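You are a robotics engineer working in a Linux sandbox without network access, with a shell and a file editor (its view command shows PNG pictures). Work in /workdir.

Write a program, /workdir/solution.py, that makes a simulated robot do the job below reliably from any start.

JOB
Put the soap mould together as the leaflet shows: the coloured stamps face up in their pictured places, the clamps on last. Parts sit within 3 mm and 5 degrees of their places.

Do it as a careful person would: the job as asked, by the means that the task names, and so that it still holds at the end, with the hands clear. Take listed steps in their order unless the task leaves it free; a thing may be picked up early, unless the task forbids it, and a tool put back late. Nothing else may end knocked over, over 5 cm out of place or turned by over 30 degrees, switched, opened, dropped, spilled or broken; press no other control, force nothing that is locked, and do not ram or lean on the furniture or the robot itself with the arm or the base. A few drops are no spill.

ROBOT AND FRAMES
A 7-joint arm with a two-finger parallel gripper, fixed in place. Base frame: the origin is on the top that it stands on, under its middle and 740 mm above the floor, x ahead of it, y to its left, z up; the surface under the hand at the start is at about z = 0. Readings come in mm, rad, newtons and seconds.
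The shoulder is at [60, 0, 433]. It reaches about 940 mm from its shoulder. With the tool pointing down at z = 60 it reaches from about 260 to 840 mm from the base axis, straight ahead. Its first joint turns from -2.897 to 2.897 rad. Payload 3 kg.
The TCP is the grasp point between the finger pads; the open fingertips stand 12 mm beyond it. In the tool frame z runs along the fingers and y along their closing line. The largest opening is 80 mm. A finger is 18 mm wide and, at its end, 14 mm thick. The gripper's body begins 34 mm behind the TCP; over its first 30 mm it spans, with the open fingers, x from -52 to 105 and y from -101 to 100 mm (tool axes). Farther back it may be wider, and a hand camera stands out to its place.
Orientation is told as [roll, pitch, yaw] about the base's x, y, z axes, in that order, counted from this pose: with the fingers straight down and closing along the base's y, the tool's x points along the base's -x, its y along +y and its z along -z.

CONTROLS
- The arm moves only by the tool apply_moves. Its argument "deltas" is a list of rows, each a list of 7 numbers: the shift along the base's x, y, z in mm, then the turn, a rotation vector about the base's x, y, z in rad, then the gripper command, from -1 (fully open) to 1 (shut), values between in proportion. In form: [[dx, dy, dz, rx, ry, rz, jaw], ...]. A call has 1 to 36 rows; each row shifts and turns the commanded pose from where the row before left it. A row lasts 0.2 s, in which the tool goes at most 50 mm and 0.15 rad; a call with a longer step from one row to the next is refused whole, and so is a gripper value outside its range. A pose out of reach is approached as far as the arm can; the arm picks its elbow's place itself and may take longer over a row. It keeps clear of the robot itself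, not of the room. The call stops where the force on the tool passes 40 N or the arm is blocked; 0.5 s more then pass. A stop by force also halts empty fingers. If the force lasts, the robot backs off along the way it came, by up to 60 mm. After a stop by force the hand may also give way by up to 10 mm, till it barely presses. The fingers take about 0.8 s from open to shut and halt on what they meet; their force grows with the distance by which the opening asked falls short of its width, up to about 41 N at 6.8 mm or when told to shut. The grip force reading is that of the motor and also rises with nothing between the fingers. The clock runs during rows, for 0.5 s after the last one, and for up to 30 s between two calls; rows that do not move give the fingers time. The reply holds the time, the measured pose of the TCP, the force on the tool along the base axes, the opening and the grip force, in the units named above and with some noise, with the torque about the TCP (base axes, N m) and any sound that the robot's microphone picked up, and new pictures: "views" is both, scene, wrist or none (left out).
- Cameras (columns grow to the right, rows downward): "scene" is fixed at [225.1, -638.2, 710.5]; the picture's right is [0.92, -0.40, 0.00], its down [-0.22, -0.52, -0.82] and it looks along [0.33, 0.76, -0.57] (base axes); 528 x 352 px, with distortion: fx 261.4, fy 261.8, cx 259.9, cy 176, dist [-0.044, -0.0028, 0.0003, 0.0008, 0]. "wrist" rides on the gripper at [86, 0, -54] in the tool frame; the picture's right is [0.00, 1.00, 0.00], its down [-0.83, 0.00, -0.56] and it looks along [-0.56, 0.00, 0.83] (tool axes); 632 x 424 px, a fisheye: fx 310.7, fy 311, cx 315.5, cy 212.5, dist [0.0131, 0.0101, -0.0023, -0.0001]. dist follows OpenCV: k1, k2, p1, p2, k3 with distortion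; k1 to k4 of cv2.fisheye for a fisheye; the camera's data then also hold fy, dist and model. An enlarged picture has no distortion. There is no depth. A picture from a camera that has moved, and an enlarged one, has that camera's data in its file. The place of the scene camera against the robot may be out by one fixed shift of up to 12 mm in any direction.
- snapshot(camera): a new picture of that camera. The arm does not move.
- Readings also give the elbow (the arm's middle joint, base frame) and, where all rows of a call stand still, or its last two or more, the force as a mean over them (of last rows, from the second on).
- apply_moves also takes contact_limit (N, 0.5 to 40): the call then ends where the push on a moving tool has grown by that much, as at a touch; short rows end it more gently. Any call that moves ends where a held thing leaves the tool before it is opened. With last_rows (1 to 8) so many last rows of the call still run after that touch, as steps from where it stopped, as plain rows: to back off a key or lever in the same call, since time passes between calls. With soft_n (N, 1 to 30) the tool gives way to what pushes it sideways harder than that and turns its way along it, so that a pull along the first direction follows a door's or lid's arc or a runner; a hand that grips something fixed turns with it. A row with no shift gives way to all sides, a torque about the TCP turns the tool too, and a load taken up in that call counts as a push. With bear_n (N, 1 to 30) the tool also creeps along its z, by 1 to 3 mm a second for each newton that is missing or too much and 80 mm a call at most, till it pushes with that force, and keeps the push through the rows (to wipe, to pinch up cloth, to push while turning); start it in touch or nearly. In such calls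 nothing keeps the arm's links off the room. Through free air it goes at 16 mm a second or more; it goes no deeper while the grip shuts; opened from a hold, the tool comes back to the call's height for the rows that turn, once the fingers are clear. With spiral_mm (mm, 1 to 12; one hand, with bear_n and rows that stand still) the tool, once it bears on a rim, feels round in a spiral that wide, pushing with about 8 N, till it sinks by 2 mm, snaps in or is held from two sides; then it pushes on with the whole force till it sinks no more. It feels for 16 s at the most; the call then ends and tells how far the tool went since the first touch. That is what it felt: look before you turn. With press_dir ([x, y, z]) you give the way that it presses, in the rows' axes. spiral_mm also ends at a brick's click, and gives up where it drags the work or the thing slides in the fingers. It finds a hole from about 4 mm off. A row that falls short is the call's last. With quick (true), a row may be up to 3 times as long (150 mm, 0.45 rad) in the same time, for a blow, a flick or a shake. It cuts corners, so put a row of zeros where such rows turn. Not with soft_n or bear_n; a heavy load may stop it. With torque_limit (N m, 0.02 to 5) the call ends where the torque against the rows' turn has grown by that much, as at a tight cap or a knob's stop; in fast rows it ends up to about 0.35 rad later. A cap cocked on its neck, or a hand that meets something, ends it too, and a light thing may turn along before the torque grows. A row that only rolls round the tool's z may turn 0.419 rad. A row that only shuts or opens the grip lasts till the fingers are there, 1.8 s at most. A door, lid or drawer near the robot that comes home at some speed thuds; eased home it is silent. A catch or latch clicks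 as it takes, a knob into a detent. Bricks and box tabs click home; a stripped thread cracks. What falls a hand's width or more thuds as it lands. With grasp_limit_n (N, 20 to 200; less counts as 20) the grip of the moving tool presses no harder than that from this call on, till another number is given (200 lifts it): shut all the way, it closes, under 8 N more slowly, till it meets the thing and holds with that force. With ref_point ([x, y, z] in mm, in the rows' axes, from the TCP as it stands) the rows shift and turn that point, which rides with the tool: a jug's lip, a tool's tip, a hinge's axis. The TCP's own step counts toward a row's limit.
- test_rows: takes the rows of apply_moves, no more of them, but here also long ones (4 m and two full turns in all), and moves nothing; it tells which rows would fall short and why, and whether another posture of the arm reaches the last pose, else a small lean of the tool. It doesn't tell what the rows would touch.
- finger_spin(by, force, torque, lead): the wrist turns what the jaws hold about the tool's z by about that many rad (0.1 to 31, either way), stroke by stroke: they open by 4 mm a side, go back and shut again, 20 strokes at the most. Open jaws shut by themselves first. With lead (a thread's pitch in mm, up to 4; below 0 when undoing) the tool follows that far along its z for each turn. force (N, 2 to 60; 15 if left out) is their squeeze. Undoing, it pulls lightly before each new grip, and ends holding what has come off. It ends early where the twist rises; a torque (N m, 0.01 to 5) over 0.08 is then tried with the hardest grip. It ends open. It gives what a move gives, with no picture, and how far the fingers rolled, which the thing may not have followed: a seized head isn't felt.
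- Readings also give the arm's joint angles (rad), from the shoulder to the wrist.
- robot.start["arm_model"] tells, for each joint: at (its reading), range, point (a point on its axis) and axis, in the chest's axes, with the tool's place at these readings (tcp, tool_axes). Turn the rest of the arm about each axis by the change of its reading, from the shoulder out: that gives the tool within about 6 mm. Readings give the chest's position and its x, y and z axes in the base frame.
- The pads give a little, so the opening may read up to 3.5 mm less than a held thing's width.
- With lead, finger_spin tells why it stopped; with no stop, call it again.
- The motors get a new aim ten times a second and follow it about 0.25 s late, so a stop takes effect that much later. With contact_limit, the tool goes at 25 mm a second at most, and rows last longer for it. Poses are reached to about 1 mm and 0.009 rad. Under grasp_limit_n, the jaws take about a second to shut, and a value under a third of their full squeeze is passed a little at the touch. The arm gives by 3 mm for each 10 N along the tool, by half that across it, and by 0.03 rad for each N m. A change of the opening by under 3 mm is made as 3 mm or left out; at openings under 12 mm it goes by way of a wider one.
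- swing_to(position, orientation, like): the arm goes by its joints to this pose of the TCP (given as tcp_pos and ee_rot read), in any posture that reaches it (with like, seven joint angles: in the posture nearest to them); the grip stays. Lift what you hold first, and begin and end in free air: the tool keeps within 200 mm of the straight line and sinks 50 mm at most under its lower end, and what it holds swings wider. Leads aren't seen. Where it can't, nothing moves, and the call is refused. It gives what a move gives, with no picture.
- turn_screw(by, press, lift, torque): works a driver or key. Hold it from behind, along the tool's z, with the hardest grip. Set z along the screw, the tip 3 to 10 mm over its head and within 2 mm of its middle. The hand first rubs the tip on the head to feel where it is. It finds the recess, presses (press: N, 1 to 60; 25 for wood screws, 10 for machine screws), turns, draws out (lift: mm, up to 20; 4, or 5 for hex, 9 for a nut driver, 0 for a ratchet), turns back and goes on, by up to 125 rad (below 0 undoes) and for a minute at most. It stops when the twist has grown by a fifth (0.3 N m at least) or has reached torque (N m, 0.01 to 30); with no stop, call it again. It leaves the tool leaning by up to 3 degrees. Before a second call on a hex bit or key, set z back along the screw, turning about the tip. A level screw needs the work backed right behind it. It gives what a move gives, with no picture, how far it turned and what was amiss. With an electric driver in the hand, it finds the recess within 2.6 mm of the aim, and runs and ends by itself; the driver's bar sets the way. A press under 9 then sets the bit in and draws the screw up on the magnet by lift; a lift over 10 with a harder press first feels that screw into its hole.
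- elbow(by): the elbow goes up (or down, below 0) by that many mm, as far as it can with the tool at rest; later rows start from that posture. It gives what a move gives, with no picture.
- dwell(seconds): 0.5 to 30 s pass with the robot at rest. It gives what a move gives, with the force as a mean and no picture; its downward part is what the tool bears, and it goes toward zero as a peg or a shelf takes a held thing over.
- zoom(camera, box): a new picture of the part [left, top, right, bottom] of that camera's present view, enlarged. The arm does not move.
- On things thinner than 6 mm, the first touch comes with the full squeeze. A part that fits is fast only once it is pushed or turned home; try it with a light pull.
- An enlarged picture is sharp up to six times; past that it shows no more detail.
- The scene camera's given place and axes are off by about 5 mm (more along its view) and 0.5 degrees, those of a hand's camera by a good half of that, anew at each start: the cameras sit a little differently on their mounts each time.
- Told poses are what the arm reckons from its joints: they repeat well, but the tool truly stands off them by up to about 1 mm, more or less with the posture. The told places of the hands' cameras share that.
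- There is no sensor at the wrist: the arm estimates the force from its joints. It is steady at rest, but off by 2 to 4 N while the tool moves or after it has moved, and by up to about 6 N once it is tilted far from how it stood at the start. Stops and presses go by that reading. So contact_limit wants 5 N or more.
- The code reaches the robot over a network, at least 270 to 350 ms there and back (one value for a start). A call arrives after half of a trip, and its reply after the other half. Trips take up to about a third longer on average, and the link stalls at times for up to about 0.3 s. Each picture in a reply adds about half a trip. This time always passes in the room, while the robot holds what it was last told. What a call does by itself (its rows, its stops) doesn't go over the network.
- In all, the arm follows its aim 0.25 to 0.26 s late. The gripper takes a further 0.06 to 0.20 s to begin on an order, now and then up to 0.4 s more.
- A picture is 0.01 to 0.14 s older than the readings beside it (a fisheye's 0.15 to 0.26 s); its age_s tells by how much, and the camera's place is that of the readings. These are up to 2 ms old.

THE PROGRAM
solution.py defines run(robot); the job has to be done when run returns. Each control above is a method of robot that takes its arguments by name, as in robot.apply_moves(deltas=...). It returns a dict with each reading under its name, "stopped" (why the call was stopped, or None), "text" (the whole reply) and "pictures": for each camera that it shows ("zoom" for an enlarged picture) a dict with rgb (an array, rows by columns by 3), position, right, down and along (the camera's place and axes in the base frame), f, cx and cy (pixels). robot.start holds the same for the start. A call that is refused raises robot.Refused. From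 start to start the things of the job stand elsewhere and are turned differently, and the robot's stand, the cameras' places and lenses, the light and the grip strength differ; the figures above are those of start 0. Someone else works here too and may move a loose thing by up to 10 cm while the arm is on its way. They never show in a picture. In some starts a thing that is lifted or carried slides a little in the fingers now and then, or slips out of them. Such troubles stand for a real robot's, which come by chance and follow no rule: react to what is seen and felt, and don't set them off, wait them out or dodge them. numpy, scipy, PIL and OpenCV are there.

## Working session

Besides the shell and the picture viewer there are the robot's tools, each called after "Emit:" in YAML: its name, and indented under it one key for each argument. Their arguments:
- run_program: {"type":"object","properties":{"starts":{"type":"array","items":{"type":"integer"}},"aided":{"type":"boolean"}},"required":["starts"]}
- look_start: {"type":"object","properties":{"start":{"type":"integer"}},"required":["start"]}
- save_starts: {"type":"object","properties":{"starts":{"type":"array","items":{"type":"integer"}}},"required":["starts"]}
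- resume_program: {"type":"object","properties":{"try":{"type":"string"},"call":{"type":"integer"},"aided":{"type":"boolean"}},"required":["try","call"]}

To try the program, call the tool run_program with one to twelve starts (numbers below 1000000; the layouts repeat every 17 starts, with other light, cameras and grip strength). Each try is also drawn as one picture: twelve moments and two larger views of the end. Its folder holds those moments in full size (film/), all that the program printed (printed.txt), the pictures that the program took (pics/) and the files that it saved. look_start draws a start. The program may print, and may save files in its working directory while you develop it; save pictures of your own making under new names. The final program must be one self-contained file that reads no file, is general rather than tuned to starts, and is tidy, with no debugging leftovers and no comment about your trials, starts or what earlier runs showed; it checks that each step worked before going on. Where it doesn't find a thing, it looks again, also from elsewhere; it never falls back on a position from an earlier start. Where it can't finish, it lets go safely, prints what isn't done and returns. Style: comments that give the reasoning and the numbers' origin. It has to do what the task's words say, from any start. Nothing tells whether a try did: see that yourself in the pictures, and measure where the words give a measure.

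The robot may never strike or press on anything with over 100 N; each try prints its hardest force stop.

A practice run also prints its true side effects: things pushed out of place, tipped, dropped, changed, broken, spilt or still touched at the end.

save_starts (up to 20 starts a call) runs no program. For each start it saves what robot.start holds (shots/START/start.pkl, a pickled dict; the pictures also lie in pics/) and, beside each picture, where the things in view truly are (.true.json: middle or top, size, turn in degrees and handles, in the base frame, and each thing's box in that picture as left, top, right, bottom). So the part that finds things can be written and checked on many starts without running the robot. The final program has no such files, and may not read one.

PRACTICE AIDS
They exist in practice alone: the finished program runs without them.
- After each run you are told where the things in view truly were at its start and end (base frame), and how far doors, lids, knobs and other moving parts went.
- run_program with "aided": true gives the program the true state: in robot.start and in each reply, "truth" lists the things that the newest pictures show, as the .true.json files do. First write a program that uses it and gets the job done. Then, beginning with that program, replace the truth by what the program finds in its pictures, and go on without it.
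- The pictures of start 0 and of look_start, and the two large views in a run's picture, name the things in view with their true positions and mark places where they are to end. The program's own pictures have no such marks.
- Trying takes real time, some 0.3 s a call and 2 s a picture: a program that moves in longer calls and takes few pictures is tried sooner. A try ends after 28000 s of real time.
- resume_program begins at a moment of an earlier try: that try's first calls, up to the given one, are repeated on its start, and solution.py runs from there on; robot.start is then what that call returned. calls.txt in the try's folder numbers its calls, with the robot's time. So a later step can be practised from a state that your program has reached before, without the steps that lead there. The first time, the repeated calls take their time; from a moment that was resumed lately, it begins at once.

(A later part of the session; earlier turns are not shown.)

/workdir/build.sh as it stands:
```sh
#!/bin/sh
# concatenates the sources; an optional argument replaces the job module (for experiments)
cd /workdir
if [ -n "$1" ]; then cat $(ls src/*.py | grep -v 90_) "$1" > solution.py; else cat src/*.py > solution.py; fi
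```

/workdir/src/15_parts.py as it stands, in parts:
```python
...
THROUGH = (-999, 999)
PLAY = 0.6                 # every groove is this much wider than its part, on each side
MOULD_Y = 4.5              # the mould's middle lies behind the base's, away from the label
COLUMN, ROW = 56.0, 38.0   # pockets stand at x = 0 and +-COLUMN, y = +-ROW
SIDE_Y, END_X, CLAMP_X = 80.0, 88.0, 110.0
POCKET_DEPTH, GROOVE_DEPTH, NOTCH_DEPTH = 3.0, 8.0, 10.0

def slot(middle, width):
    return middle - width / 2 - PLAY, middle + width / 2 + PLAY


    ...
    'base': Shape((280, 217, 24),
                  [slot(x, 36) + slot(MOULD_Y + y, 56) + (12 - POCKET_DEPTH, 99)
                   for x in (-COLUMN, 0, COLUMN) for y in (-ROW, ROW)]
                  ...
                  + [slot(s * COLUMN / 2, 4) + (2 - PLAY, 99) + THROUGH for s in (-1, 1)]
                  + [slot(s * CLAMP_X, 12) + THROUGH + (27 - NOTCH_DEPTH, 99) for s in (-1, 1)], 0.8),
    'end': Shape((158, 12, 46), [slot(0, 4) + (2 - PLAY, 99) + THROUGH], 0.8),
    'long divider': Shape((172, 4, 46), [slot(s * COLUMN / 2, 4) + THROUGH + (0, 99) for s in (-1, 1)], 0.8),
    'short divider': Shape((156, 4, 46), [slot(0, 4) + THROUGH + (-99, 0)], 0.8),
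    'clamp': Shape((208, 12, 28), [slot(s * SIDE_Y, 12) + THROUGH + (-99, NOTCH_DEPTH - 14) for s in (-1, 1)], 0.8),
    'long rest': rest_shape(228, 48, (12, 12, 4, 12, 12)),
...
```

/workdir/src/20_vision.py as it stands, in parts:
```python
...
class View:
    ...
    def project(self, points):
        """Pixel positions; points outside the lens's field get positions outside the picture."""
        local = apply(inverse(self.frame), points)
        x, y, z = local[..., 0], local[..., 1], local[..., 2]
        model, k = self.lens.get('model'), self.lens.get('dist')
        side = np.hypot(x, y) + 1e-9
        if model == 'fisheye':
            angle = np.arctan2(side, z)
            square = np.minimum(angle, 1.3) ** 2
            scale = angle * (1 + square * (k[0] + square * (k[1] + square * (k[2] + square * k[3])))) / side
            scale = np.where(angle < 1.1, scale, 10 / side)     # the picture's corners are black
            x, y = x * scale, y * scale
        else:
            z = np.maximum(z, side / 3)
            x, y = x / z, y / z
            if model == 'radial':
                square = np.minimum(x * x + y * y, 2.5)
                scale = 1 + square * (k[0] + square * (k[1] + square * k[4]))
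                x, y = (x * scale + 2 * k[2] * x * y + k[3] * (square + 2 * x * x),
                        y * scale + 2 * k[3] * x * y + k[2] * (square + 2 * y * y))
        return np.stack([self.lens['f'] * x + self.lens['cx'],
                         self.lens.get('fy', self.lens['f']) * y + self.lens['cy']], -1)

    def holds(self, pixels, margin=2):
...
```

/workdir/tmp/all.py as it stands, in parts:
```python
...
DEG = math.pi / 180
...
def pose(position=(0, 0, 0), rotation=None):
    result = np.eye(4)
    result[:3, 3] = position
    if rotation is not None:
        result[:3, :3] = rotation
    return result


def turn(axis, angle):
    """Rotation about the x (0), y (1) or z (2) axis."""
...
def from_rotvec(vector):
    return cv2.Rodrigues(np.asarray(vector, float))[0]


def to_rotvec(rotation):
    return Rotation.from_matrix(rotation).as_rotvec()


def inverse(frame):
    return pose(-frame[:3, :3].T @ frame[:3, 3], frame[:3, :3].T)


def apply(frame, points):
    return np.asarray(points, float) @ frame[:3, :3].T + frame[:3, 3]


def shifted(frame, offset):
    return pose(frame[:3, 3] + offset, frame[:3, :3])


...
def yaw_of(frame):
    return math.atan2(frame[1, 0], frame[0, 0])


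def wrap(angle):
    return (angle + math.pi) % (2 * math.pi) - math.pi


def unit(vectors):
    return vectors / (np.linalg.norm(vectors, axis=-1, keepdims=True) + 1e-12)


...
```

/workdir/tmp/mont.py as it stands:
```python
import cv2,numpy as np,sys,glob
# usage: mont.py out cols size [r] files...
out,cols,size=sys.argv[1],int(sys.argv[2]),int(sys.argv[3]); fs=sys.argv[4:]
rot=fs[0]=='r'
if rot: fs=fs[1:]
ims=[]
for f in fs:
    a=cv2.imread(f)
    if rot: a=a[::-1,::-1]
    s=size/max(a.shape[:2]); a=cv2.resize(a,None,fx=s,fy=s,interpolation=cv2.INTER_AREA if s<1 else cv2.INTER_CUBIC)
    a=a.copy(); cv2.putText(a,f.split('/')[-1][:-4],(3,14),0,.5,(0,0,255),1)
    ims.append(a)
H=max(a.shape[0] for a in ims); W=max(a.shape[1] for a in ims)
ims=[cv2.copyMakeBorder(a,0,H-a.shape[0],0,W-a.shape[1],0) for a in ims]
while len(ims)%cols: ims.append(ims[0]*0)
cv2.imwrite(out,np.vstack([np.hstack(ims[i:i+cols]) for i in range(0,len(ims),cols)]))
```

View /workdir/tmp/a.png

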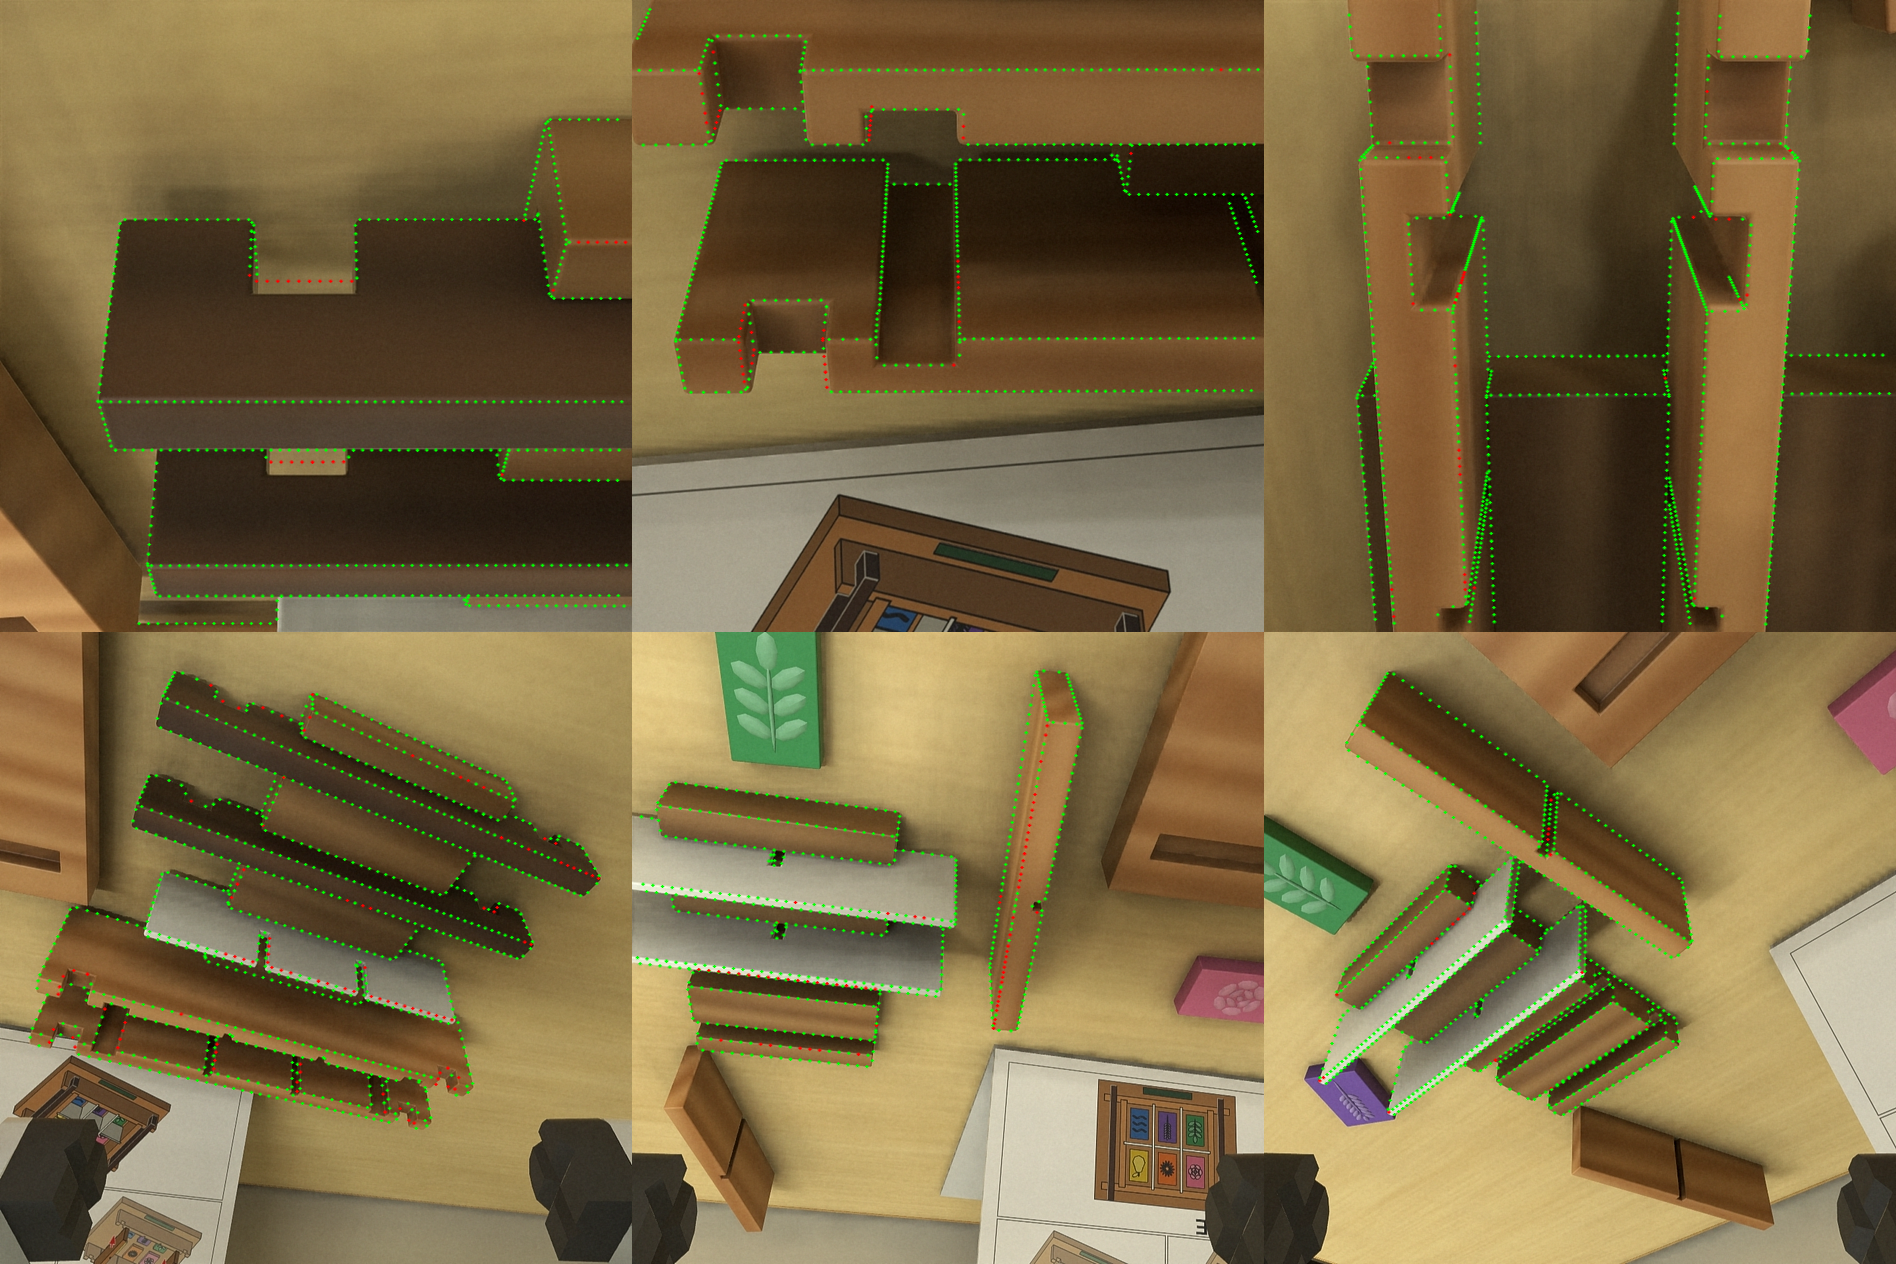

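```bash
cd /workdir; python3 - <<'E'
import re
s=open('src/15_parts.py').read()
s=s.replace("PLAY = 0.6  ","PLAY = 0.4  ").replace("MOULD_Y = 4.5","MOULD_Y = 3.5").replace("80.0, 88.0, 110.0","80.0, 88.0, 109.0")
s=s.replace("POCKET_DEPTH, GROOVE_DEPTH, NOTCH_DEPTH = 3.0, 8.0, 10.0","POCKET_DEPTH, GROOVE_DEPTH = 3.0, 8.0\nSIDE_NOTCH, CLAMP_NOTCH = 10.0, 12.0")
s=s.replace("27 - NOTCH_DEPTH","27 - SIDE_NOTCH").replace("NOTCH_DEPTH - 14","CLAMP_NOTCH - 14")
s=s.replace("slot(x, 36) + slot(MOULD_Y + y, 56)","slot(x, 36.4) + slot(MOULD_Y + y, 56.4)")
s=s.replace("THROUGH + (0, 99) for","THROUGH + (-PLAY, 99) for").replace("THROUGH + (-99, 0)]","THROUGH + (-99, PLAY)]")
open('src/15_parts.py','w').write(s)
s=open('src/20_vision.py').read()
s=s.replace("""        return np.stack([self.lens['f'] * x + self.lens['cx'],
                         self.lens.get('fy', self.lens['f']) * y + self.lens['cy']], -1)
""","""        # A plain picture's cx and cy count from its corner, an enlarged one's from its first pixel's middle.
        return np.stack([self.lens['f'] * x + self.lens['cx'],
                         self.lens.get('fy', self.lens['f']) * y + self.lens['cy']], -1) - (.5 if model else 0)
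""")
open('src/20_vision.py','w').write(s)
E
cat > src/30_arm.py <<'E'
# ---------------------------------------------------------------- the arm

TOOL_DOWN = np.diag([-1.0, 1.0, -1.0])     # the tool's axes at roll = pitch = yaw = 0
FULL_OPENING = 80.0


def tool_pose(position, yaw, pitch=0.0, roll=0.0):
    """At pitch 0 the camera looks along the yaw and 56 degrees down; more pitch steepens its view."""
    return pose(position, turn(2, yaw) @ turn(1, pitch) @ turn(0, roll) @ TOOL_DOWN)


def between(start, end, step=40.0, turn_step=.14):
    """Evenly spaced poses on the straight way, the start left out."""
    shift = end[:3, 3] - start[:3, 3]
    spin = to_rotvec(end[:3, :3] @ start[:3, :3].T)
    count = max(1, math.ceil(np.linalg.norm(shift) / step), math.ceil(np.linalg.norm(spin) / turn_step))
    return [pose(start[:3, 3] + shift * part, from_rotvec(spin * part) @ start[:3, :3])
            for part in np.arange(1, count + 1) / count]


class Arm:
    """Moves the tool through absolute poses and keeps the latest readings."""

    def __init__(self, robot):
        self.robot = robot
        self.opening = FULL_OPENING          # as asked; the reading is self.width
        self._note(robot.start)
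        self.aim = self.tool

    def _note(self, reply):
        self.reply = reply
        self.tool = pose(reply['tcp_pos'], Rotation.from_euler('xyz', reply['ee_rot']).as_matrix() @ TOOL_DOWN)
        self.width = reply['width']
        self.force = np.array(reply.get('mean force', reply['ft_force']))
        self.joints = np.array(reply['joint angles'])

    def _rows(self, poses, start):
        jaw = 1 - 2 * self.opening / FULL_OPENING
        return [[*map(float, b[:3, 3] - a[:3, 3]), *map(float, to_rotvec(b[:3, :3] @ a[:3, :3].T)), float(jaw)]
                for a, b in zip([start] + poses, poses)]

    def follow(self, poses, **options):
        """Goes through the poses, one a row.  Returns why it was stopped, or None."""
        for first in range(0, len(poses), 36):
            chunk = poses[first:first + 36]
            self._note(self.robot.apply_moves(deltas=self._rows(chunk, self.aim), **options))
            self.aim = chunk[-1]
            if self.reply['stopped']:
                self.aim = self.tool
                return self.reply['stopped']
        return None

    def move(self, target, step=40.0, rest=0, **options):
        return self.follow(between(self.aim, target, step) + [target] * rest, **options)

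    def set_opening(self, opening, **options):
        self.opening = float(np.clip(opening, 0, FULL_OPENING))
        return self.follow([self.aim] * 3, **options)


E
cat > tmp/job.py <<'E'
def run(robot):
    a=Arm(robot)
    np.set_printoptions(precision=2,suppress=True,linewidth=170)
    def err(T): 
        return np.r_[a.tool[:3,3]-T[:3,3],np.degrees(to_rotvec(a.tool[:3,:3]@T[:3,:3].T))]
    T=tool_pose([450,50,120],.5)
    a.move(T); print(err(T))
    for name,up,step in (('same 5',5,40),('same 5 step2.5',5,2.5),('same 20',20,40)):
        print(name)
        for i in range(4):
            a.move(shifted(T,[0,0,up])); a.move(T,step); print('  ',err(T),a.joints*1000,a.force)
    print('rest'); 
    for i in range(2): a.move(T,rest=5); print('  ',err(T))
    print('shift x by .1 each')
    for i in range(8):
        T2=shifted(T,[.1*i,0,0]); a.move(shifted(T2,[0,0,5])); a.move(T2); print('  ',err(T2),a.joints*1000)
    print('descent 3mm')
    for i in range(8):
        T2=shifted(T,[0,0,-3*i-3]); a.move(T2); print('  ',err(T2),a.joints*1000)
    print('descent 3mm contact')
    for i in range(6):
        T2=shifted(T,[0,0,-3*i-27]); a.move(T2,contact_limit=6); print('  ',err(T2),a.joints*1000,a.force)
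    print('yaw by .05deg')
    for i in range(6):
        T2=tool_pose([450,50,120],.5+i*.05*DEG); a.move(shifted(T2,[0,0,5])); a.move(T2); print('  ',err(T2),a.joints*1000)
E
./build.sh tmp/job.py
```

```text
(no output)
```

Emit:
run_program:
  starts: [2]
  aided: true

```text
start 2: the program ran to its end; ended at 75 s after 69 calls; force stops 0; side effects: none; picture: runs/009_start2/film.png
truly, at the start (base frame, mm): pink soap stamp middle [544.0, -109.0, 6.0], turned 136.0 degrees; orange soap stamp middle [213.0, 45.0, 6.0], turned -164.0 degrees; yellow soap stamp middle [251.0, -49.0, 6.0], turned -2.0 degrees; green soap stamp middle [280.0, -192.0, 6.0], turned 48.0 degrees; purple soap stamp middle [259.0, -367.0, 6.0], turned -166.0 degrees; blue soap stamp middle [197.0, -147.0, 6.0], turned -147.0 degrees; dark mould clamp middle [648.0, 232.0, 20.0], turned -144.0 degrees; dark mould clamp middle [676.0, 193.0, 20.0], turned -144.0 degrees; long divider middle [705.0, 155.0, 29.0], turned -144.0 degrees; mould side middle [733.0, 116.0, 33.0], turned -144.0 degrees; mould side middle [762.0, 78.0, 33.0], turned 36.0 degrees; short divider middle [329.0, -237.0, 29.0], turned -135.0 degrees; short divider middle [359.0, -267.0, 29.0], turned -135.0 degrees; mould end middle [398.0, -154.0, 23.0], turned -41.0 degrees; mould end middle [472.0, -436.0, 23.0], turned -31.0 degrees; soap mould base middle [449.0, 46.0, 12.0], turned -135.0 degrees
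truly, at the end (base frame, mm): pink soap stamp middle [544.0, -109.0, 6.0], turned 136.0 degrees; orange soap stamp middle [213.0, 45.0, 6.0], turned -164.0 degrees; yellow soap stamp middle [251.0, -49.0, 6.0], turned -2.0 degrees; green soap stamp middle [280.0, -192.0, 6.0], turned 48.0 degrees; purple soap stamp middle [259.0, -367.0, 6.0], turned -166.0 degrees; blue soap stamp middle [197.0, -147.0, 6.0], turned -147.0 degrees; dark mould clamp middle [648.0, 232.0, 20.0], turned -144.0 degrees; dark mould clamp middle [676.0, 193.0, 20.0], turned -144.0 degrees; long divider middle [705.0, 155.0, 29.0], turned -144.0 degrees; mould side middle [733.0, 116.0, 33.0], turned -144.0 degrees; mould side middle [762.0, 78.0, 33.0], turned 36.0 degrees; short divider middle [329.0, -237.0, 29.0], turned -135.0 degrees; short divider middle [359.0, -267.0, 29.0], turned -135.0 degrees; mould end middle [398.0, -154.0, 23.0], turned -41.0 degrees; mould end middle [472.0, -436.0, 23.0], turned -31.0 degrees; soap mould base middle [449.0, 46.0, 12.0], turned -135.0 degrees
 0.06]
shift x by .1 each
   [-0.1   0.2   0.4   0.2   0.24  0.06] [ 131.  349.    3. 2693.   35.  101. -401.]
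   [-0.2   0.4   0.1   0.2   0.24  0.06] [ 131.  351.    3. 2693.   35.  101. -401.]
   [-0.1   0.5  -0.5   0.2   0.24  0.06] [ 129.  354.    3. 2691.   33.   99. -401.]
   [-0.2   0.8  -0.3   0.2   0.24  0.06] [ 129.  353.    3. 2691.   33.  101. -401.]
   [0.1  0.4  0.   0.25 0.14 0.06] [ 129.  353.    3. 2691.   33.  101. -400.]
   [ 0.5   0.1  -0.3   0.2   0.24  0.06] [ 127.  353.    3. 2690.   31.  101. -401.]
   [0.2  0.   0.2  0.2  0.24 0.06] [ 127.  351.    3. 2690.   31.  103. -400.]
   [ 0.2   0.2  -0.3   0.25  0.14  0.06] [ 127.  353.    5. 2690.   31.  101. -400.]
descent 3mm
   [ 0.3   0.2  -0.6   0.25  0.14  0.06] [ 127.  365.    5. 2690.   31.   91. -400.]
   [0.1  0.   0.5  0.25 0.14 0.06] [ 126.  372.    5. 2686.   31.   86. -400.]
   [0.   0.1  0.1  0.25 0.14 0.06] [ 126.  384.    7. 2683.   31.   77. -400.]
   [ 0.2   0.1  -0.6   0.25  0.14  0.06] [ 126.  398.    7. 2679.   30.   68. -400.]
   [0.1  0.1  0.   0.25 0.14 0.06] [ 124.  407.    7. 2676.   30.   61. -400.]
   [0.2  0.2  0.   0.25 0.14 0.06] [ 124.  417.    7. 2672.   30.   54. -400.]
   [ 0.    0.1  -0.1   0.2   0.24  0.06] [ 124.  429.    7. 2669.   30.   47. -400.]
   [-0.4   0.1   0.    0.25  0.14  0.06] [ 124.  440.    9. 2665.   30.   40. -400.]
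descent 3mm contact
   [ 0.    0.   -0.3   0.25  0.14  0.06] [ 122.  452.    9. 2662.   30.   31. -400.] [ 1.2  1.1 -0.3]
   [-0.1   0.   -0.6   0.2   0.24  0.06] [ 122.  464.    9. 2656.   30.   24. -400.] [ 1.3  1.  -0.2]
   [ 0.    0.1  -0.1   0.2   0.24  0.06] [ 122.  473.    9. 2653.   30.   19. -400.] [ 1.3  0.1 -0.3]
   [0.2  0.1  0.   0.25 0.14 0.06] [ 122.  483.    9. 2649.   30.   12. -400.] [ 0.8  0.4 -0.7]
   [0.3  0.   0.4  0.25 0.14 0.06] [ 122.  494.    9. 2646.   30.    5. -400.] [ 0.6  0.3 -0.2]
   [0.3  0.   0.2  0.25 0.14 0.06] [ 120.  504.   10. 2641.   30.   -2. -400.] [ 1.3 -0.6  0.1]
yaw by .05deg
   [ 0.4  -0.1  -0.1   0.25  0.14  0.06] [ 124.  351.    7. 2691.   24.  101. -396.]
   [ 0.   -0.1  -0.6   0.2   0.24  0.01] [ 124.  353.    7. 2691.   24.   99. -396.]
   [ 0.   -0.1  -0.7   0.2   0.24 -0.04] [ 124.  354.    7. 2691.   24.   99. -394.]
   [ 0.    0.1  -0.2   0.2   0.24 -0.09] [ 122.  353.    7. 2691.   23.   99. -394.]
   [-0.1  -0.1  -0.4   0.2   0.24 -0.14] [ 122.  353.    7. 2691.   23.   99. -394.]
   [-0.3  -0.3  -0.2   0.2   0.24 -0.19] [ 122.  351.    7. 2693.   23.   99. -394.]
```

```bash
cd /workdir; head -20 runs/009_start2/printed.txt
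```

```text
[0.3  0.2  0.   0.3  0.29 0.23]
same 5
   [0.3  0.1  0.2  0.2  0.24 0.06] [ 136.  351.    0. 2691.   47.  101. -412.] [0.7 1.9 1.5]
   [0.   0.   0.3  0.2  0.24 0.06] [ 136.  351.    0. 2693.   47.  101. -412.] [0.8 1.5 0.5]
   [0.4  0.   0.   0.25 0.14 0.06] [ 136.  351.    0. 2691.   47.  101. -412.] [0.7 1.  0.5]
   [ 0.    0.   -0.2   0.2   0.24  0.06] [ 134.  353.    0. 2691.   45.  101. -412.] [0.9 0.8 1.4]
same 5 step2.5
   [-0.1   0.1   0.3   0.2   0.24  0.06] [ 134.  351.    0. 2693.   45.  101. -410.] [1.2 0.2 1.4]
   [ 0.2   0.2  -0.3   0.2   0.24  0.06] [ 134.  353.    0. 2691.   45.  101. -410.] [0.6 0.5 0.7]
   [-0.3   0.2   0.1   0.25  0.14  0.06] [ 134.  351.    2. 2693.   44.   99. -410.] [1.2 0.9 1.6]
   [ 0.2   0.2  -0.4   0.2   0.24  0.06] [ 134.  353.    2. 2691.   44.  101. -408.] [0.9 0.5 1.8]
same 20
   [0.5  0.3  0.3  0.2  0.24 0.06] [ 134.  351.    2. 2691.   42.  103. -407.] [ 0.8 -0.4  0.4]
   [ 0.6   0.3  -0.7   0.2   0.24  0.06] [ 133.  354.    2. 2690.   40.  101. -405.] [-0.7  0.9  0.4]
   [ 0.    0.3  -0.3   0.2   0.24  0.06] [ 133.  353.    2. 2691.   37.  101. -403.] [0.6 0.4 1.6]
   [-0.2   0.4  -0.2   0.2   0.24  0.06] [ 131.  351.    3. 2693.   35.  101. -403.] [0.  0.9 0.2]
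rest
   [-0.2   0.4   0.    0.25  0.14  0.06]
   [-0.2   0.4   0.    0.25  0.14  0.06]
shift x by .1 each
```

```bash
cd /workdir
cat > tmp/job.py <<'E'
def run(robot):
    a=Arm(robot)
    np.set_printoptions(precision=2,suppress=True,linewidth=170)
    def err(T): 
        p=robot.snapshot(camera='wrist')['pictures']['wrist']
        Rc=np.array([p['right'],p['down'],p['along']]).T
        return np.r_[a.tool[:3,3]-T[:3,3],np.degrees(to_rotvec(a.tool[:3,:3]@T[:3,:3].T))],(T[:3,:3].T@Rc).round(4)[:,[0,2]].T.ravel()*1000,apply(inverse(a.tool),p['position'])
    print(robot.start['ee_rot'])
    for i in range(7):
        T=tool_pose([450,50,120],.5+i*.07*DEG)
        if i==0: a.move(T)
        W=tool_pose([450,50,124],.5+i*.07*DEG+1.4*DEG)
        a.follow([W,shifted(T,[0,0,4]),T]); print(*err(T))
    for y,p in((-1,0),(1.5,0),(.3,.4),(.3,-.4)):
        T=tool_pose([450,-100,160],y,p); a.move(T)
        a.follow([tool_pose([450,-100,164],y+1.4*DEG,p),shifted(T,[0,0,4]),T]); print(*err(T))
    # grasp the nearer side
    u=np.array([np.cos(36.3*DEG),np.sin(36.3*DEG),0])
    G=tool_pose(np.array([733.7,116.5,52])-0*u,36.3*DEG)
    a.move(tool_pose([600,80,200],.4)); a.opening=32
    a.move(shifted(G,[0,0,60]),views='wrist'); a.move(G,views='wrist',rest=1); print(a.reply['text'])
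    a.set_opening(0,views='wrist'); print(a.reply['text'])
    a.move(shifted(G,[0,0,80]),20,views='wrist',rest=2); print(a.reply['text'])
    robot.zoom(camera='wrist',box=[190,0,440,250])
    B=pose([448.2,46.8,12],turn(2,-135.05*DEG))
    H=tool_pose(apply(B,[0,83.5,4+46+12]),(-135.05+180)*DEG)
    a.move(shifted(H,[0,0,70])); a.move(H,20,views='both',rest=2); print(a.reply['text'])
    robot.zoom(camera='wrist',box=[150,0,482,332])
E
./build.sh tmp/job.py
```

```text
(no output)
```

Emit:
run_program:
  starts: [2]
  aided: true

```text
start 2: the program ran to its end; ended at 51 s after 36 calls; force stops 0; side effects: mould side0 is still touched; picture: runs/010_start2/film.png
truly, at the start (base frame, mm): pink soap stamp middle [544.0, -109.0, 6.0], turned 136.0 degrees; orange soap stamp middle [213.0, 45.0, 6.0], turned -164.0 degrees; yellow soap stamp middle [251.0, -49.0, 6.0], turned -2.0 degrees; green soap stamp middle [280.0, -192.0, 6.0], turned 48.0 degrees; purple soap stamp middle [259.0, -367.0, 6.0], turned -166.0 degrees; blue soap stamp middle [197.0, -147.0, 6.0], turned -147.0 degrees; dark mould clamp middle [648.0, 232.0, 20.0], turned -144.0 degrees; dark mould clamp middle [676.0, 193.0, 20.0], turned -144.0 degrees; long divider middle [705.0, 155.0, 29.0], turned -144.0 degrees; mould side middle [733.0, 116.0, 33.0], turned -144.0 degrees; mould side middle [762.0, 78.0, 33.0], turned 36.0 degrees; short divider middle [329.0, -237.0, 29.0], turned -135.0 degrees; short divider middle [359.0, -267.0, 29.0], turned -135.0 degrees; mould end middle [398.0, -154.0, 23.0], turned -41.0 degrees; mould end middle [472.0, -436.0, 23.0], turned -31.0 degrees; soap mould base middle [449.0, 46.0, 12.0], turned -135.0 degrees
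truly, at the end (base frame, mm): pink soap stamp middle [544.0, -109.0, 6.0], turned 136.0 degrees; orange soap stamp middle [213.0, 45.0, 6.0], turned -164.0 degrees; yellow soap stamp middle [251.0, -49.0, 6.0], turned -2.0 degrees; green soap stamp middle [280.0, -192.0, 6.0], turned 48.0 degrees; purple soap stamp middle [259.0, -367.0, 6.0], turned -166.0 degrees; blue soap stamp middle [197.0, -147.0, 6.0], turned -147.0 degrees; dark mould clamp middle [648.0, 232.0, 20.0], turned -144.0 degrees; dark mould clamp middle [676.0, 194.0, 20.0], turned -144.0 degrees; long divider middle [705.0, 155.0, 29.0], turned -144.0 degrees; mould side middle [506.0, -12.0, 55.0], turned -135.0 degrees; mould side middle [762.0, 78.0, 33.0], turned 36.0 degrees; short divider middle [329.0, -237.0, 29.0], turned -135.0 degrees; short divider middle [359.0, -267.0, 29.0], turned -135.0 degrees; mould end middle [398.0, -154.0, 23.0], turned -41.0 degrees; mould end middle [472.0, -436.0, 23.0], turned -31.0 degrees; soap mould base middle [449.0, 46.0, 12.0], turned -135.0 degrees
2   0.37 -54.7 ]
[ 0.3   0.    0.2   0.1   0.06 -0.11] [  -3.2 1000.    -1.2 -562.4   -0.7  826.8] [ 86.03  -0.04 -54.5 ]
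[ 0.3   0.   -0.1   0.16 -0.04 -0.12] [  -3.1 1000.1   -0.9 -562.7   -0.9  826.6] [ 85.97  -0.04 -54.67]
[ 0.3   0.   -0.2   0.16 -0.04 -0.08] [  -3.2 1000.    -0.7 -563.1   -1.1  826.4] [ 85.88   0.08 -54.57]
[ 0.5   0.6  -0.7  -0.06  0.1   0.  ] [  -0.9  999.9    2.  -562.9   -2.2  826.5] [ 86.3    0.04 -54.4 ]
[ 0.2   0.7  -0.3  -0.12 -0.11 -0.06] [  -2.2 1000.1    1.3 -560.2   -2.4  828.4] [ 86.13  -0.08 -54.53]
[ 0.5   0.2  -0.4   0.05  0.2   0.07] [  -0.2 1000.    -1.5 -559.1    1.1  829. ] [ 86.22   0.14 -54.56]
[-0.3   0.7  -0.2  -0.2  -0.06 -0.09] [  -1.5 1000.     4.1 -561.4   -4.2  827.5] [ 86.21   0.32 -54.26]
t: 40.9
tcp_pos: [733.8, 116.9, 51.8]
ee_rot: [0.002, -0.002, 0.634]
ft_force: [1.3, 0.1, 0.6]
wrist_torque: [-0.14, 0.12, 0.02]
width: 32.2
gripper_force: 0.1
joint angles: [0.215, 1.014, -0.047, 1.532, 0.075, 0.597, -0.506]
elbow: [365.1, 63.0, 529.9]
joints allow a turn about the tool's z of: [2.967, -3.665]
chest position: [-0.2, 0.0, 433.0]
chest axes: [[1.0, 0.0, 0.0], [0.0, 1.0, 0.0], [0.0, 0.0, 1.0]]
t: 42.8
tcp_pos: [733.8, 116.9, 51.9]
ee_rot: [0.0, -0.002, 0.634]
ft_force: [1.5, -0.3, 0.6]
mean force: [1.37, -0.19, 0.59]
wrist_torque: [-0.1, 0.08, -0.01]
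width: 12.0
gripper_force: 24.3
joint angles: [0.215, 1.014, -0.049, 1.532, 0.075, 0.595, -0.506]
elbow: [365.1, 63.0, 529.9]
joints allow a turn about the tool's z of: [2.967, -3.665]
chest position: [-0.2, 0.0, 433.0]
chest axes: [[1.0, 0.0, 0.0], [0.0, 1.0, 0.0], [0.0, 0.0, 1.0]]
t: 45.0
tcp_pos: [733.2, 116.8, 131.5]
ee_rot: [0.0, -0.002, 0.634]
ft_force: [0.0, 0.7, -1.2]
mean force: [0.05, 0.67, -1.5]
wrist_torque: [-0.09, 0.13, -0.02]
width: 12.0
gripper_force: 23.6
joint angles: [0.218, 0.833, -0.052, 1.627, 0.063, 0.682, -0.499]
elbow: [343.2, 58.0, 585.1]
joints allow a turn about the tool's z of: [2.967, -3.665]
chest position: [-0.2, 0.0, 433.0]
chest axes: [[1.0, 0.0, 0.0], [0.0, 1.0, 0.0], [0.0, 0.0, 1.0]]
t: 49.9
tcp_pos: [506.8, -12.0, 73.6]
ee_rot: [0.003, 0.001, 0.784]
ft_force: [1.0, -0.3, 0.0]
mean force: [1.06, -0.16, -0.03]
wrist_torque: [-0.03, 0.19, -0.17]
width: 12.0
gripper_force: 24.1
joint angles: [-0.016, 0.569, -0.003, 2.473, 0.038, 0.103, -0.841]
elbow: [300.1, -3.8, 655.0]
joints allow a turn about the tool's z of: [3.84, -3.665]
chest position: [-0.2, 0.0, 433.0]
chest axes: [[1.0, 0.0, 0.0], [0.0, 1.0, 0.0], [0.0, 0.0, 1.0]]
```

```bash
cd /workdir; R=$(ls -d runs/*|tail -1); grep -v -e chest -e elbow -e joint $R/printed.txt | tr '\n' '|' | sed 's/|t: /\nt: /g; s/|\[/\n[/g'; python3 tmp/mont.py tmp/a.png 3 632 $(ls $R/pics/*.png | grep -v scene | tail -7 | sed 2d)
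```

```text
[0.0, 0.0, 0.0]
[ 0.    0.   -0.2  -0.26 -0.01 -0.06] [  -2.7 1000.     3.5 -560.9   -4.5  827.9] [ 86.14   0.32 -54.33]
[ 0.2   0.    0.2  -0.21  0.02  0.16] [   2.2 1000.     4.1 -560.3   -2.2  828.3] [ 86.12   0.22 -54.53]
[ 0.3   0.   -0.6  -0.21  0.02  0.03] [  -1.7 1000.     4.1 -560.1   -4.4  828.4] [ 86.11   0.36 -54.93]
[ 0.3   0.   -0.2  -0.15 -0.08 -0.04] [  -3.1 1000.     4.5 -560.7   -5.5  828. ] [ 86.22   0.37 -54.7 ]
[ 0.3   0.    0.2   0.1   0.06 -0.11] [  -3.2 1000.    -1.2 -562.4   -0.7  826.8] [ 86.03  -0.04 -54.5 ]
[ 0.3   0.   -0.1   0.16 -0.04 -0.12] [  -3.1 1000.1   -0.9 -562.7   -0.9  826.6] [ 85.97  -0.04 -54.67]
[ 0.3   0.   -0.2   0.16 -0.04 -0.08] [  -3.2 1000.    -0.7 -563.1   -1.1  826.4] [ 85.88   0.08 -54.57]
[ 0.5   0.6  -0.7  -0.06  0.1   0.  ] [  -0.9  999.9    2.  -562.9   -2.2  826.5] [ 86.3    0.04 -54.4 ]
[ 0.2   0.7  -0.3  -0.12 -0.11 -0.06] [  -2.2 1000.1    1.3 -560.2   -2.4  828.4] [ 86.13  -0.08 -54.53]
[ 0.5   0.2  -0.4   0.05  0.2   0.07] [  -0.2 1000.    -1.5 -559.1    1.1  829. ] [ 86.22   0.14 -54.56]
[-0.3   0.7  -0.2  -0.2  -0.06 -0.09] [  -1.5 1000.     4.1 -561.4   -4.2  827.5] [ 86.21   0.32 -54.26]
t: 40.9|tcp_pos: [733.8, 116.9, 51.8]|ee_rot: [0.002, -0.002, 0.634]|ft_force: [1.3, 0.1, 0.6]|wrist_torque: [-0.14, 0.12, 0.02]|width: 32.2|gripper_force: 0.1
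t: 42.8|tcp_pos: [733.8, 116.9, 51.9]|ee_rot: [0.0, -0.002, 0.634]|ft_force: [1.5, -0.3, 0.6]|mean force: [1.37, -0.19, 0.59]|wrist_torque: [-0.1, 0.08, -0.01]|width: 12.0|gripper_force: 24.3
t: 45.0|tcp_pos: [733.2, 116.8, 131.5]|ee_rot: [0.0, -0.002, 0.634]|ft_force: [0.0, 0.7, -1.2]|mean force: [0.05, 0.67, -1.5]|wrist_torque: [-0.09, 0.13, -0.02]|width: 12.0|gripper_force: 23.6
t: 49.9|tcp_pos: [506.8, -12.0, 73.6]|ee_rot: [0.003, 0.001, 0.784]|ft_force: [1.0, -0.3, 0.0]|mean force: [1.06, -0.16, -0.03]|wrist_torque: [-0.03, 0.19, -0.17]|width: 12.0|gripper_force: 24.1|
```

View /workdir/tmp/a.png

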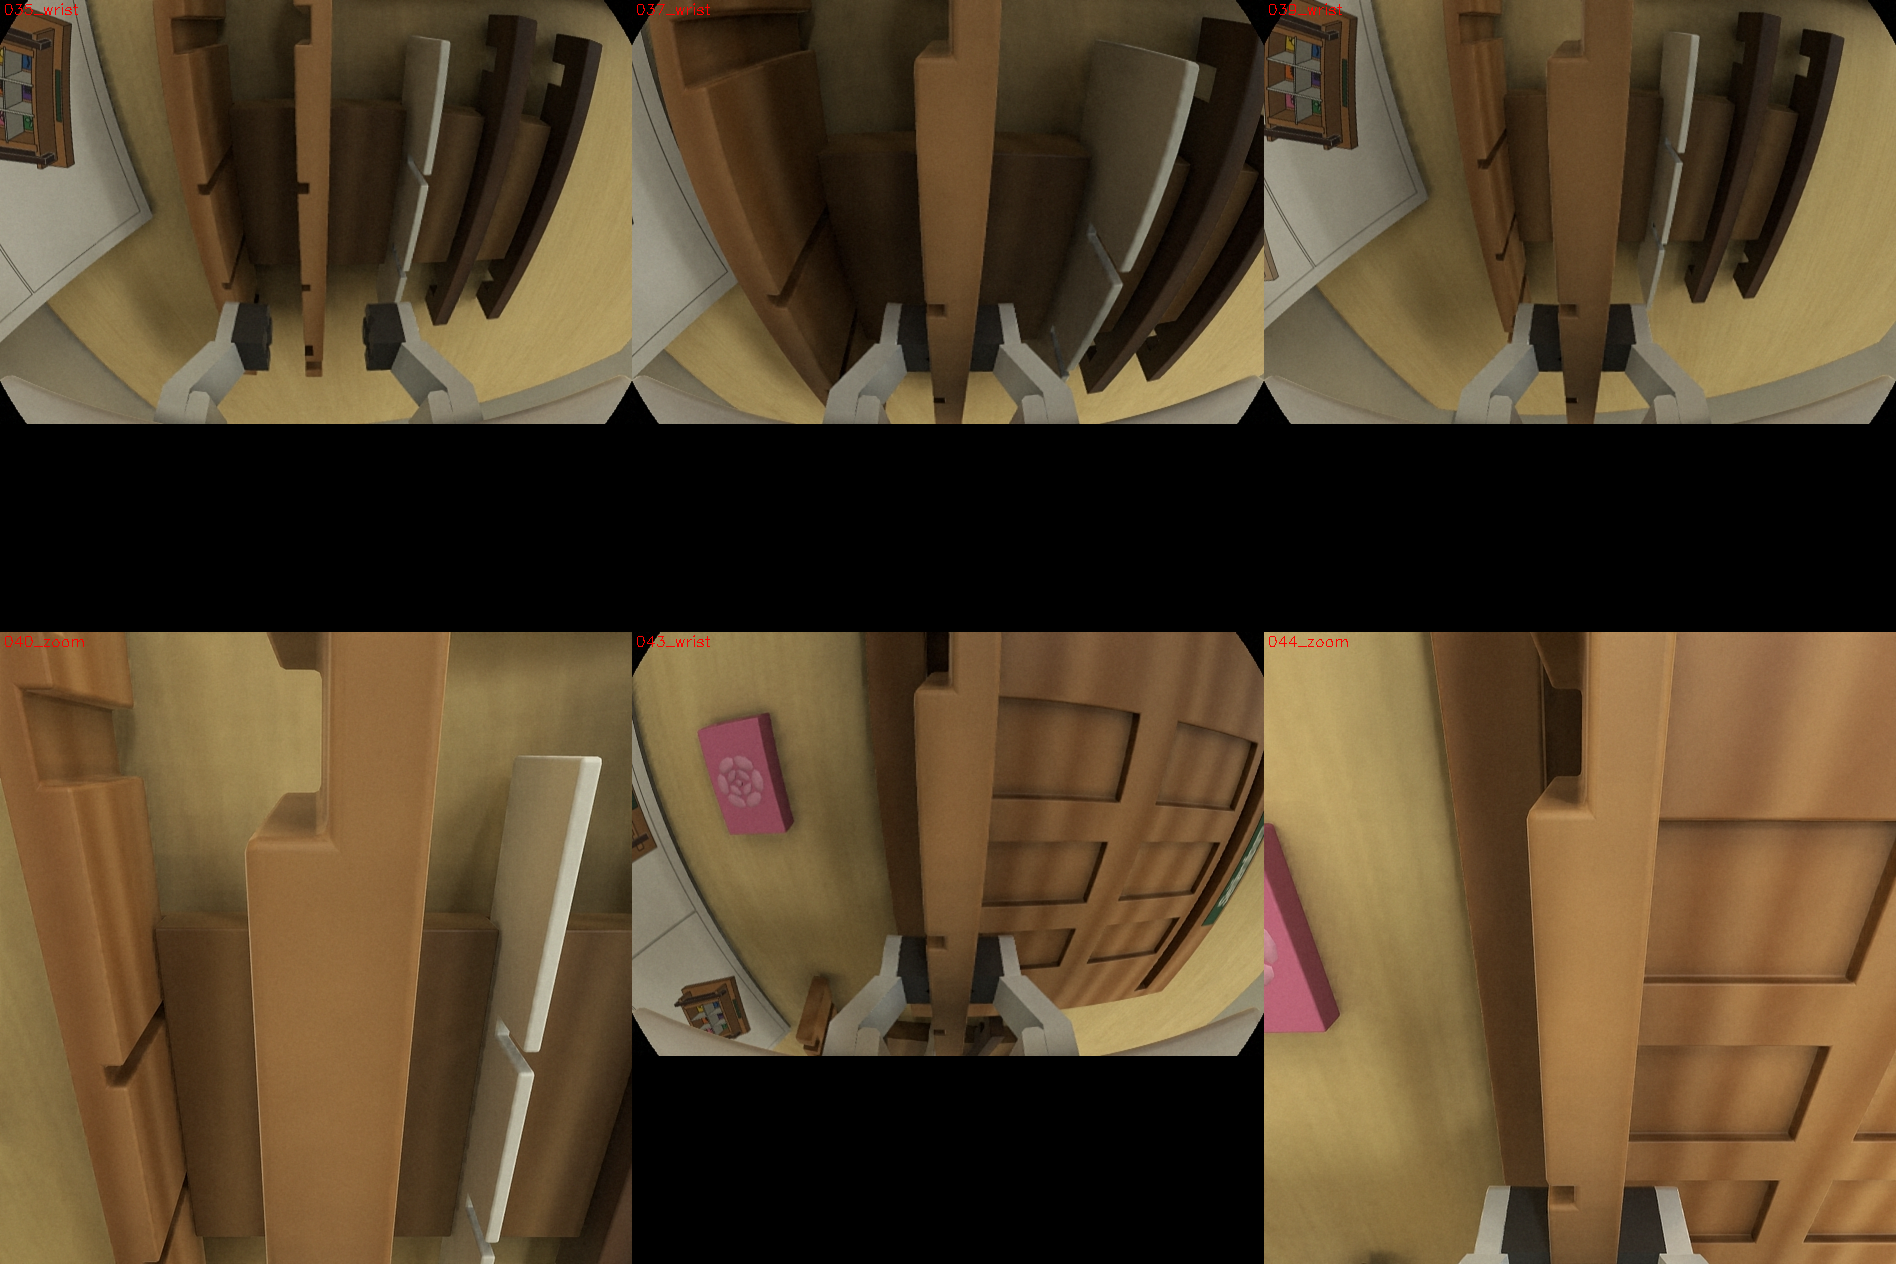

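```bash
cd /workdir
cat >> src/30_arm.py <<'E'
def polar(position):
    """Distance and bearing from the first joint's axis."""
    x, y = position[0] - SHOULDER[0], position[1] - SHOULDER[1]
    return math.hypot(x, y), math.atan2(y, x)


def from_polar(radius, bearing, height):
    return np.array([SHOULDER[0] + radius * math.cos(bearing), SHOULDER[1] + radius * math.sin(bearing), height])


def arm_coordinates(tool):
    """Radius, bearing, height, twist about the tool against the bearing, and lean (two numbers).

    The last joint allows twists from -119 to 209 degrees, so the twist is counted round 45 degrees.
    """
    radius, bearing = polar(tool[:3, 3])
    rotation = turn(2, -bearing) @ tool[:3, :3] @ TOOL_DOWN
    axis = np.cross([0, 0, 1], rotation[:, 2])
    lean = unit(axis) * math.atan2(np.linalg.norm(axis), rotation[2, 2])
    twist = yaw_of(from_rotvec(-lean) @ rotation)
    return np.array([radius, bearing, tool[2, 3], wrap(twist - 45 * DEG) + 45 * DEG, lean[0], lean[1]])


def from_arm_coordinates(radius, bearing, height, twist, lean_x, lean_y):
    return pose(from_polar(radius, bearing, height),
                turn(2, bearing) @ from_rotvec([lean_x, lean_y, 0]) @ turn(2, twist) @ TOOL_DOWN)


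def arc(start, end):
    """Poses from start to end round the robot, never through its body or past the last joint's stops."""
    a, b = arm_coordinates(start), arm_coordinates(end)
    change = abs(b - a)
    way = np.linalg.norm([change[0], change[1] * max(a[0], b[0]), change[2]])
    spin = np.hypot(abs((b - a)[1] + (b - a)[3]), np.hypot(*change[4:])) + change[1] * np.hypot(*(abs(a) + abs(b))[4:])
    count = max(1, math.ceil(way / 42), math.ceil(spin / .13))
    return [from_arm_coordinates(*(a + (b - a) * part)) for part in np.arange(1, count + 1) / count]


E
sed -i 's/^FULL_OPENING = 80.0/FULL_OPENING = 80.0\nSHOULDER = np.array([60.0, 0.0, 433.0])/' src/30_arm.py
cat > tmp/job.py <<'E'
import pickle
def run(robot):
    a=Arm(robot)
    up=shifted(a.tool,[0,0,max(0,400-a.tool[2,3])]); a.move(up)
    out=[];truth={}
    P=[(400,b,18) for b in (80,40,0,-40,-80)]+[(560,b,8) for b in (-60,-25,10,45,75)]
    for r,b,p in P:
        T=tool_pose(from_polar(r,b*DEG,400),b*DEG,p*DEG)
        s=a.follow(arc(a.aim,T)+[T],views='wrist')
        if s or np.linalg.norm(a.tool[:3,3]-T[:3,3])>2: print(r,b,s,a.tool[:3,3]-T[:3,3])
        out.append(a.reply['pictures']['wrist'])
        for t in a.reply['truth']: truth[t['name'],tuple(t['centre'])]=t
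    for t in robot.start['truth']: truth[t['name'],tuple(t['centre'])]=t
    pickle.dump((out,list(truth.values()),robot.start),open('survey.pkl','wb'))
    print(len(truth))
E
./build.sh tmp/job.py
```

```text
(no output)
```

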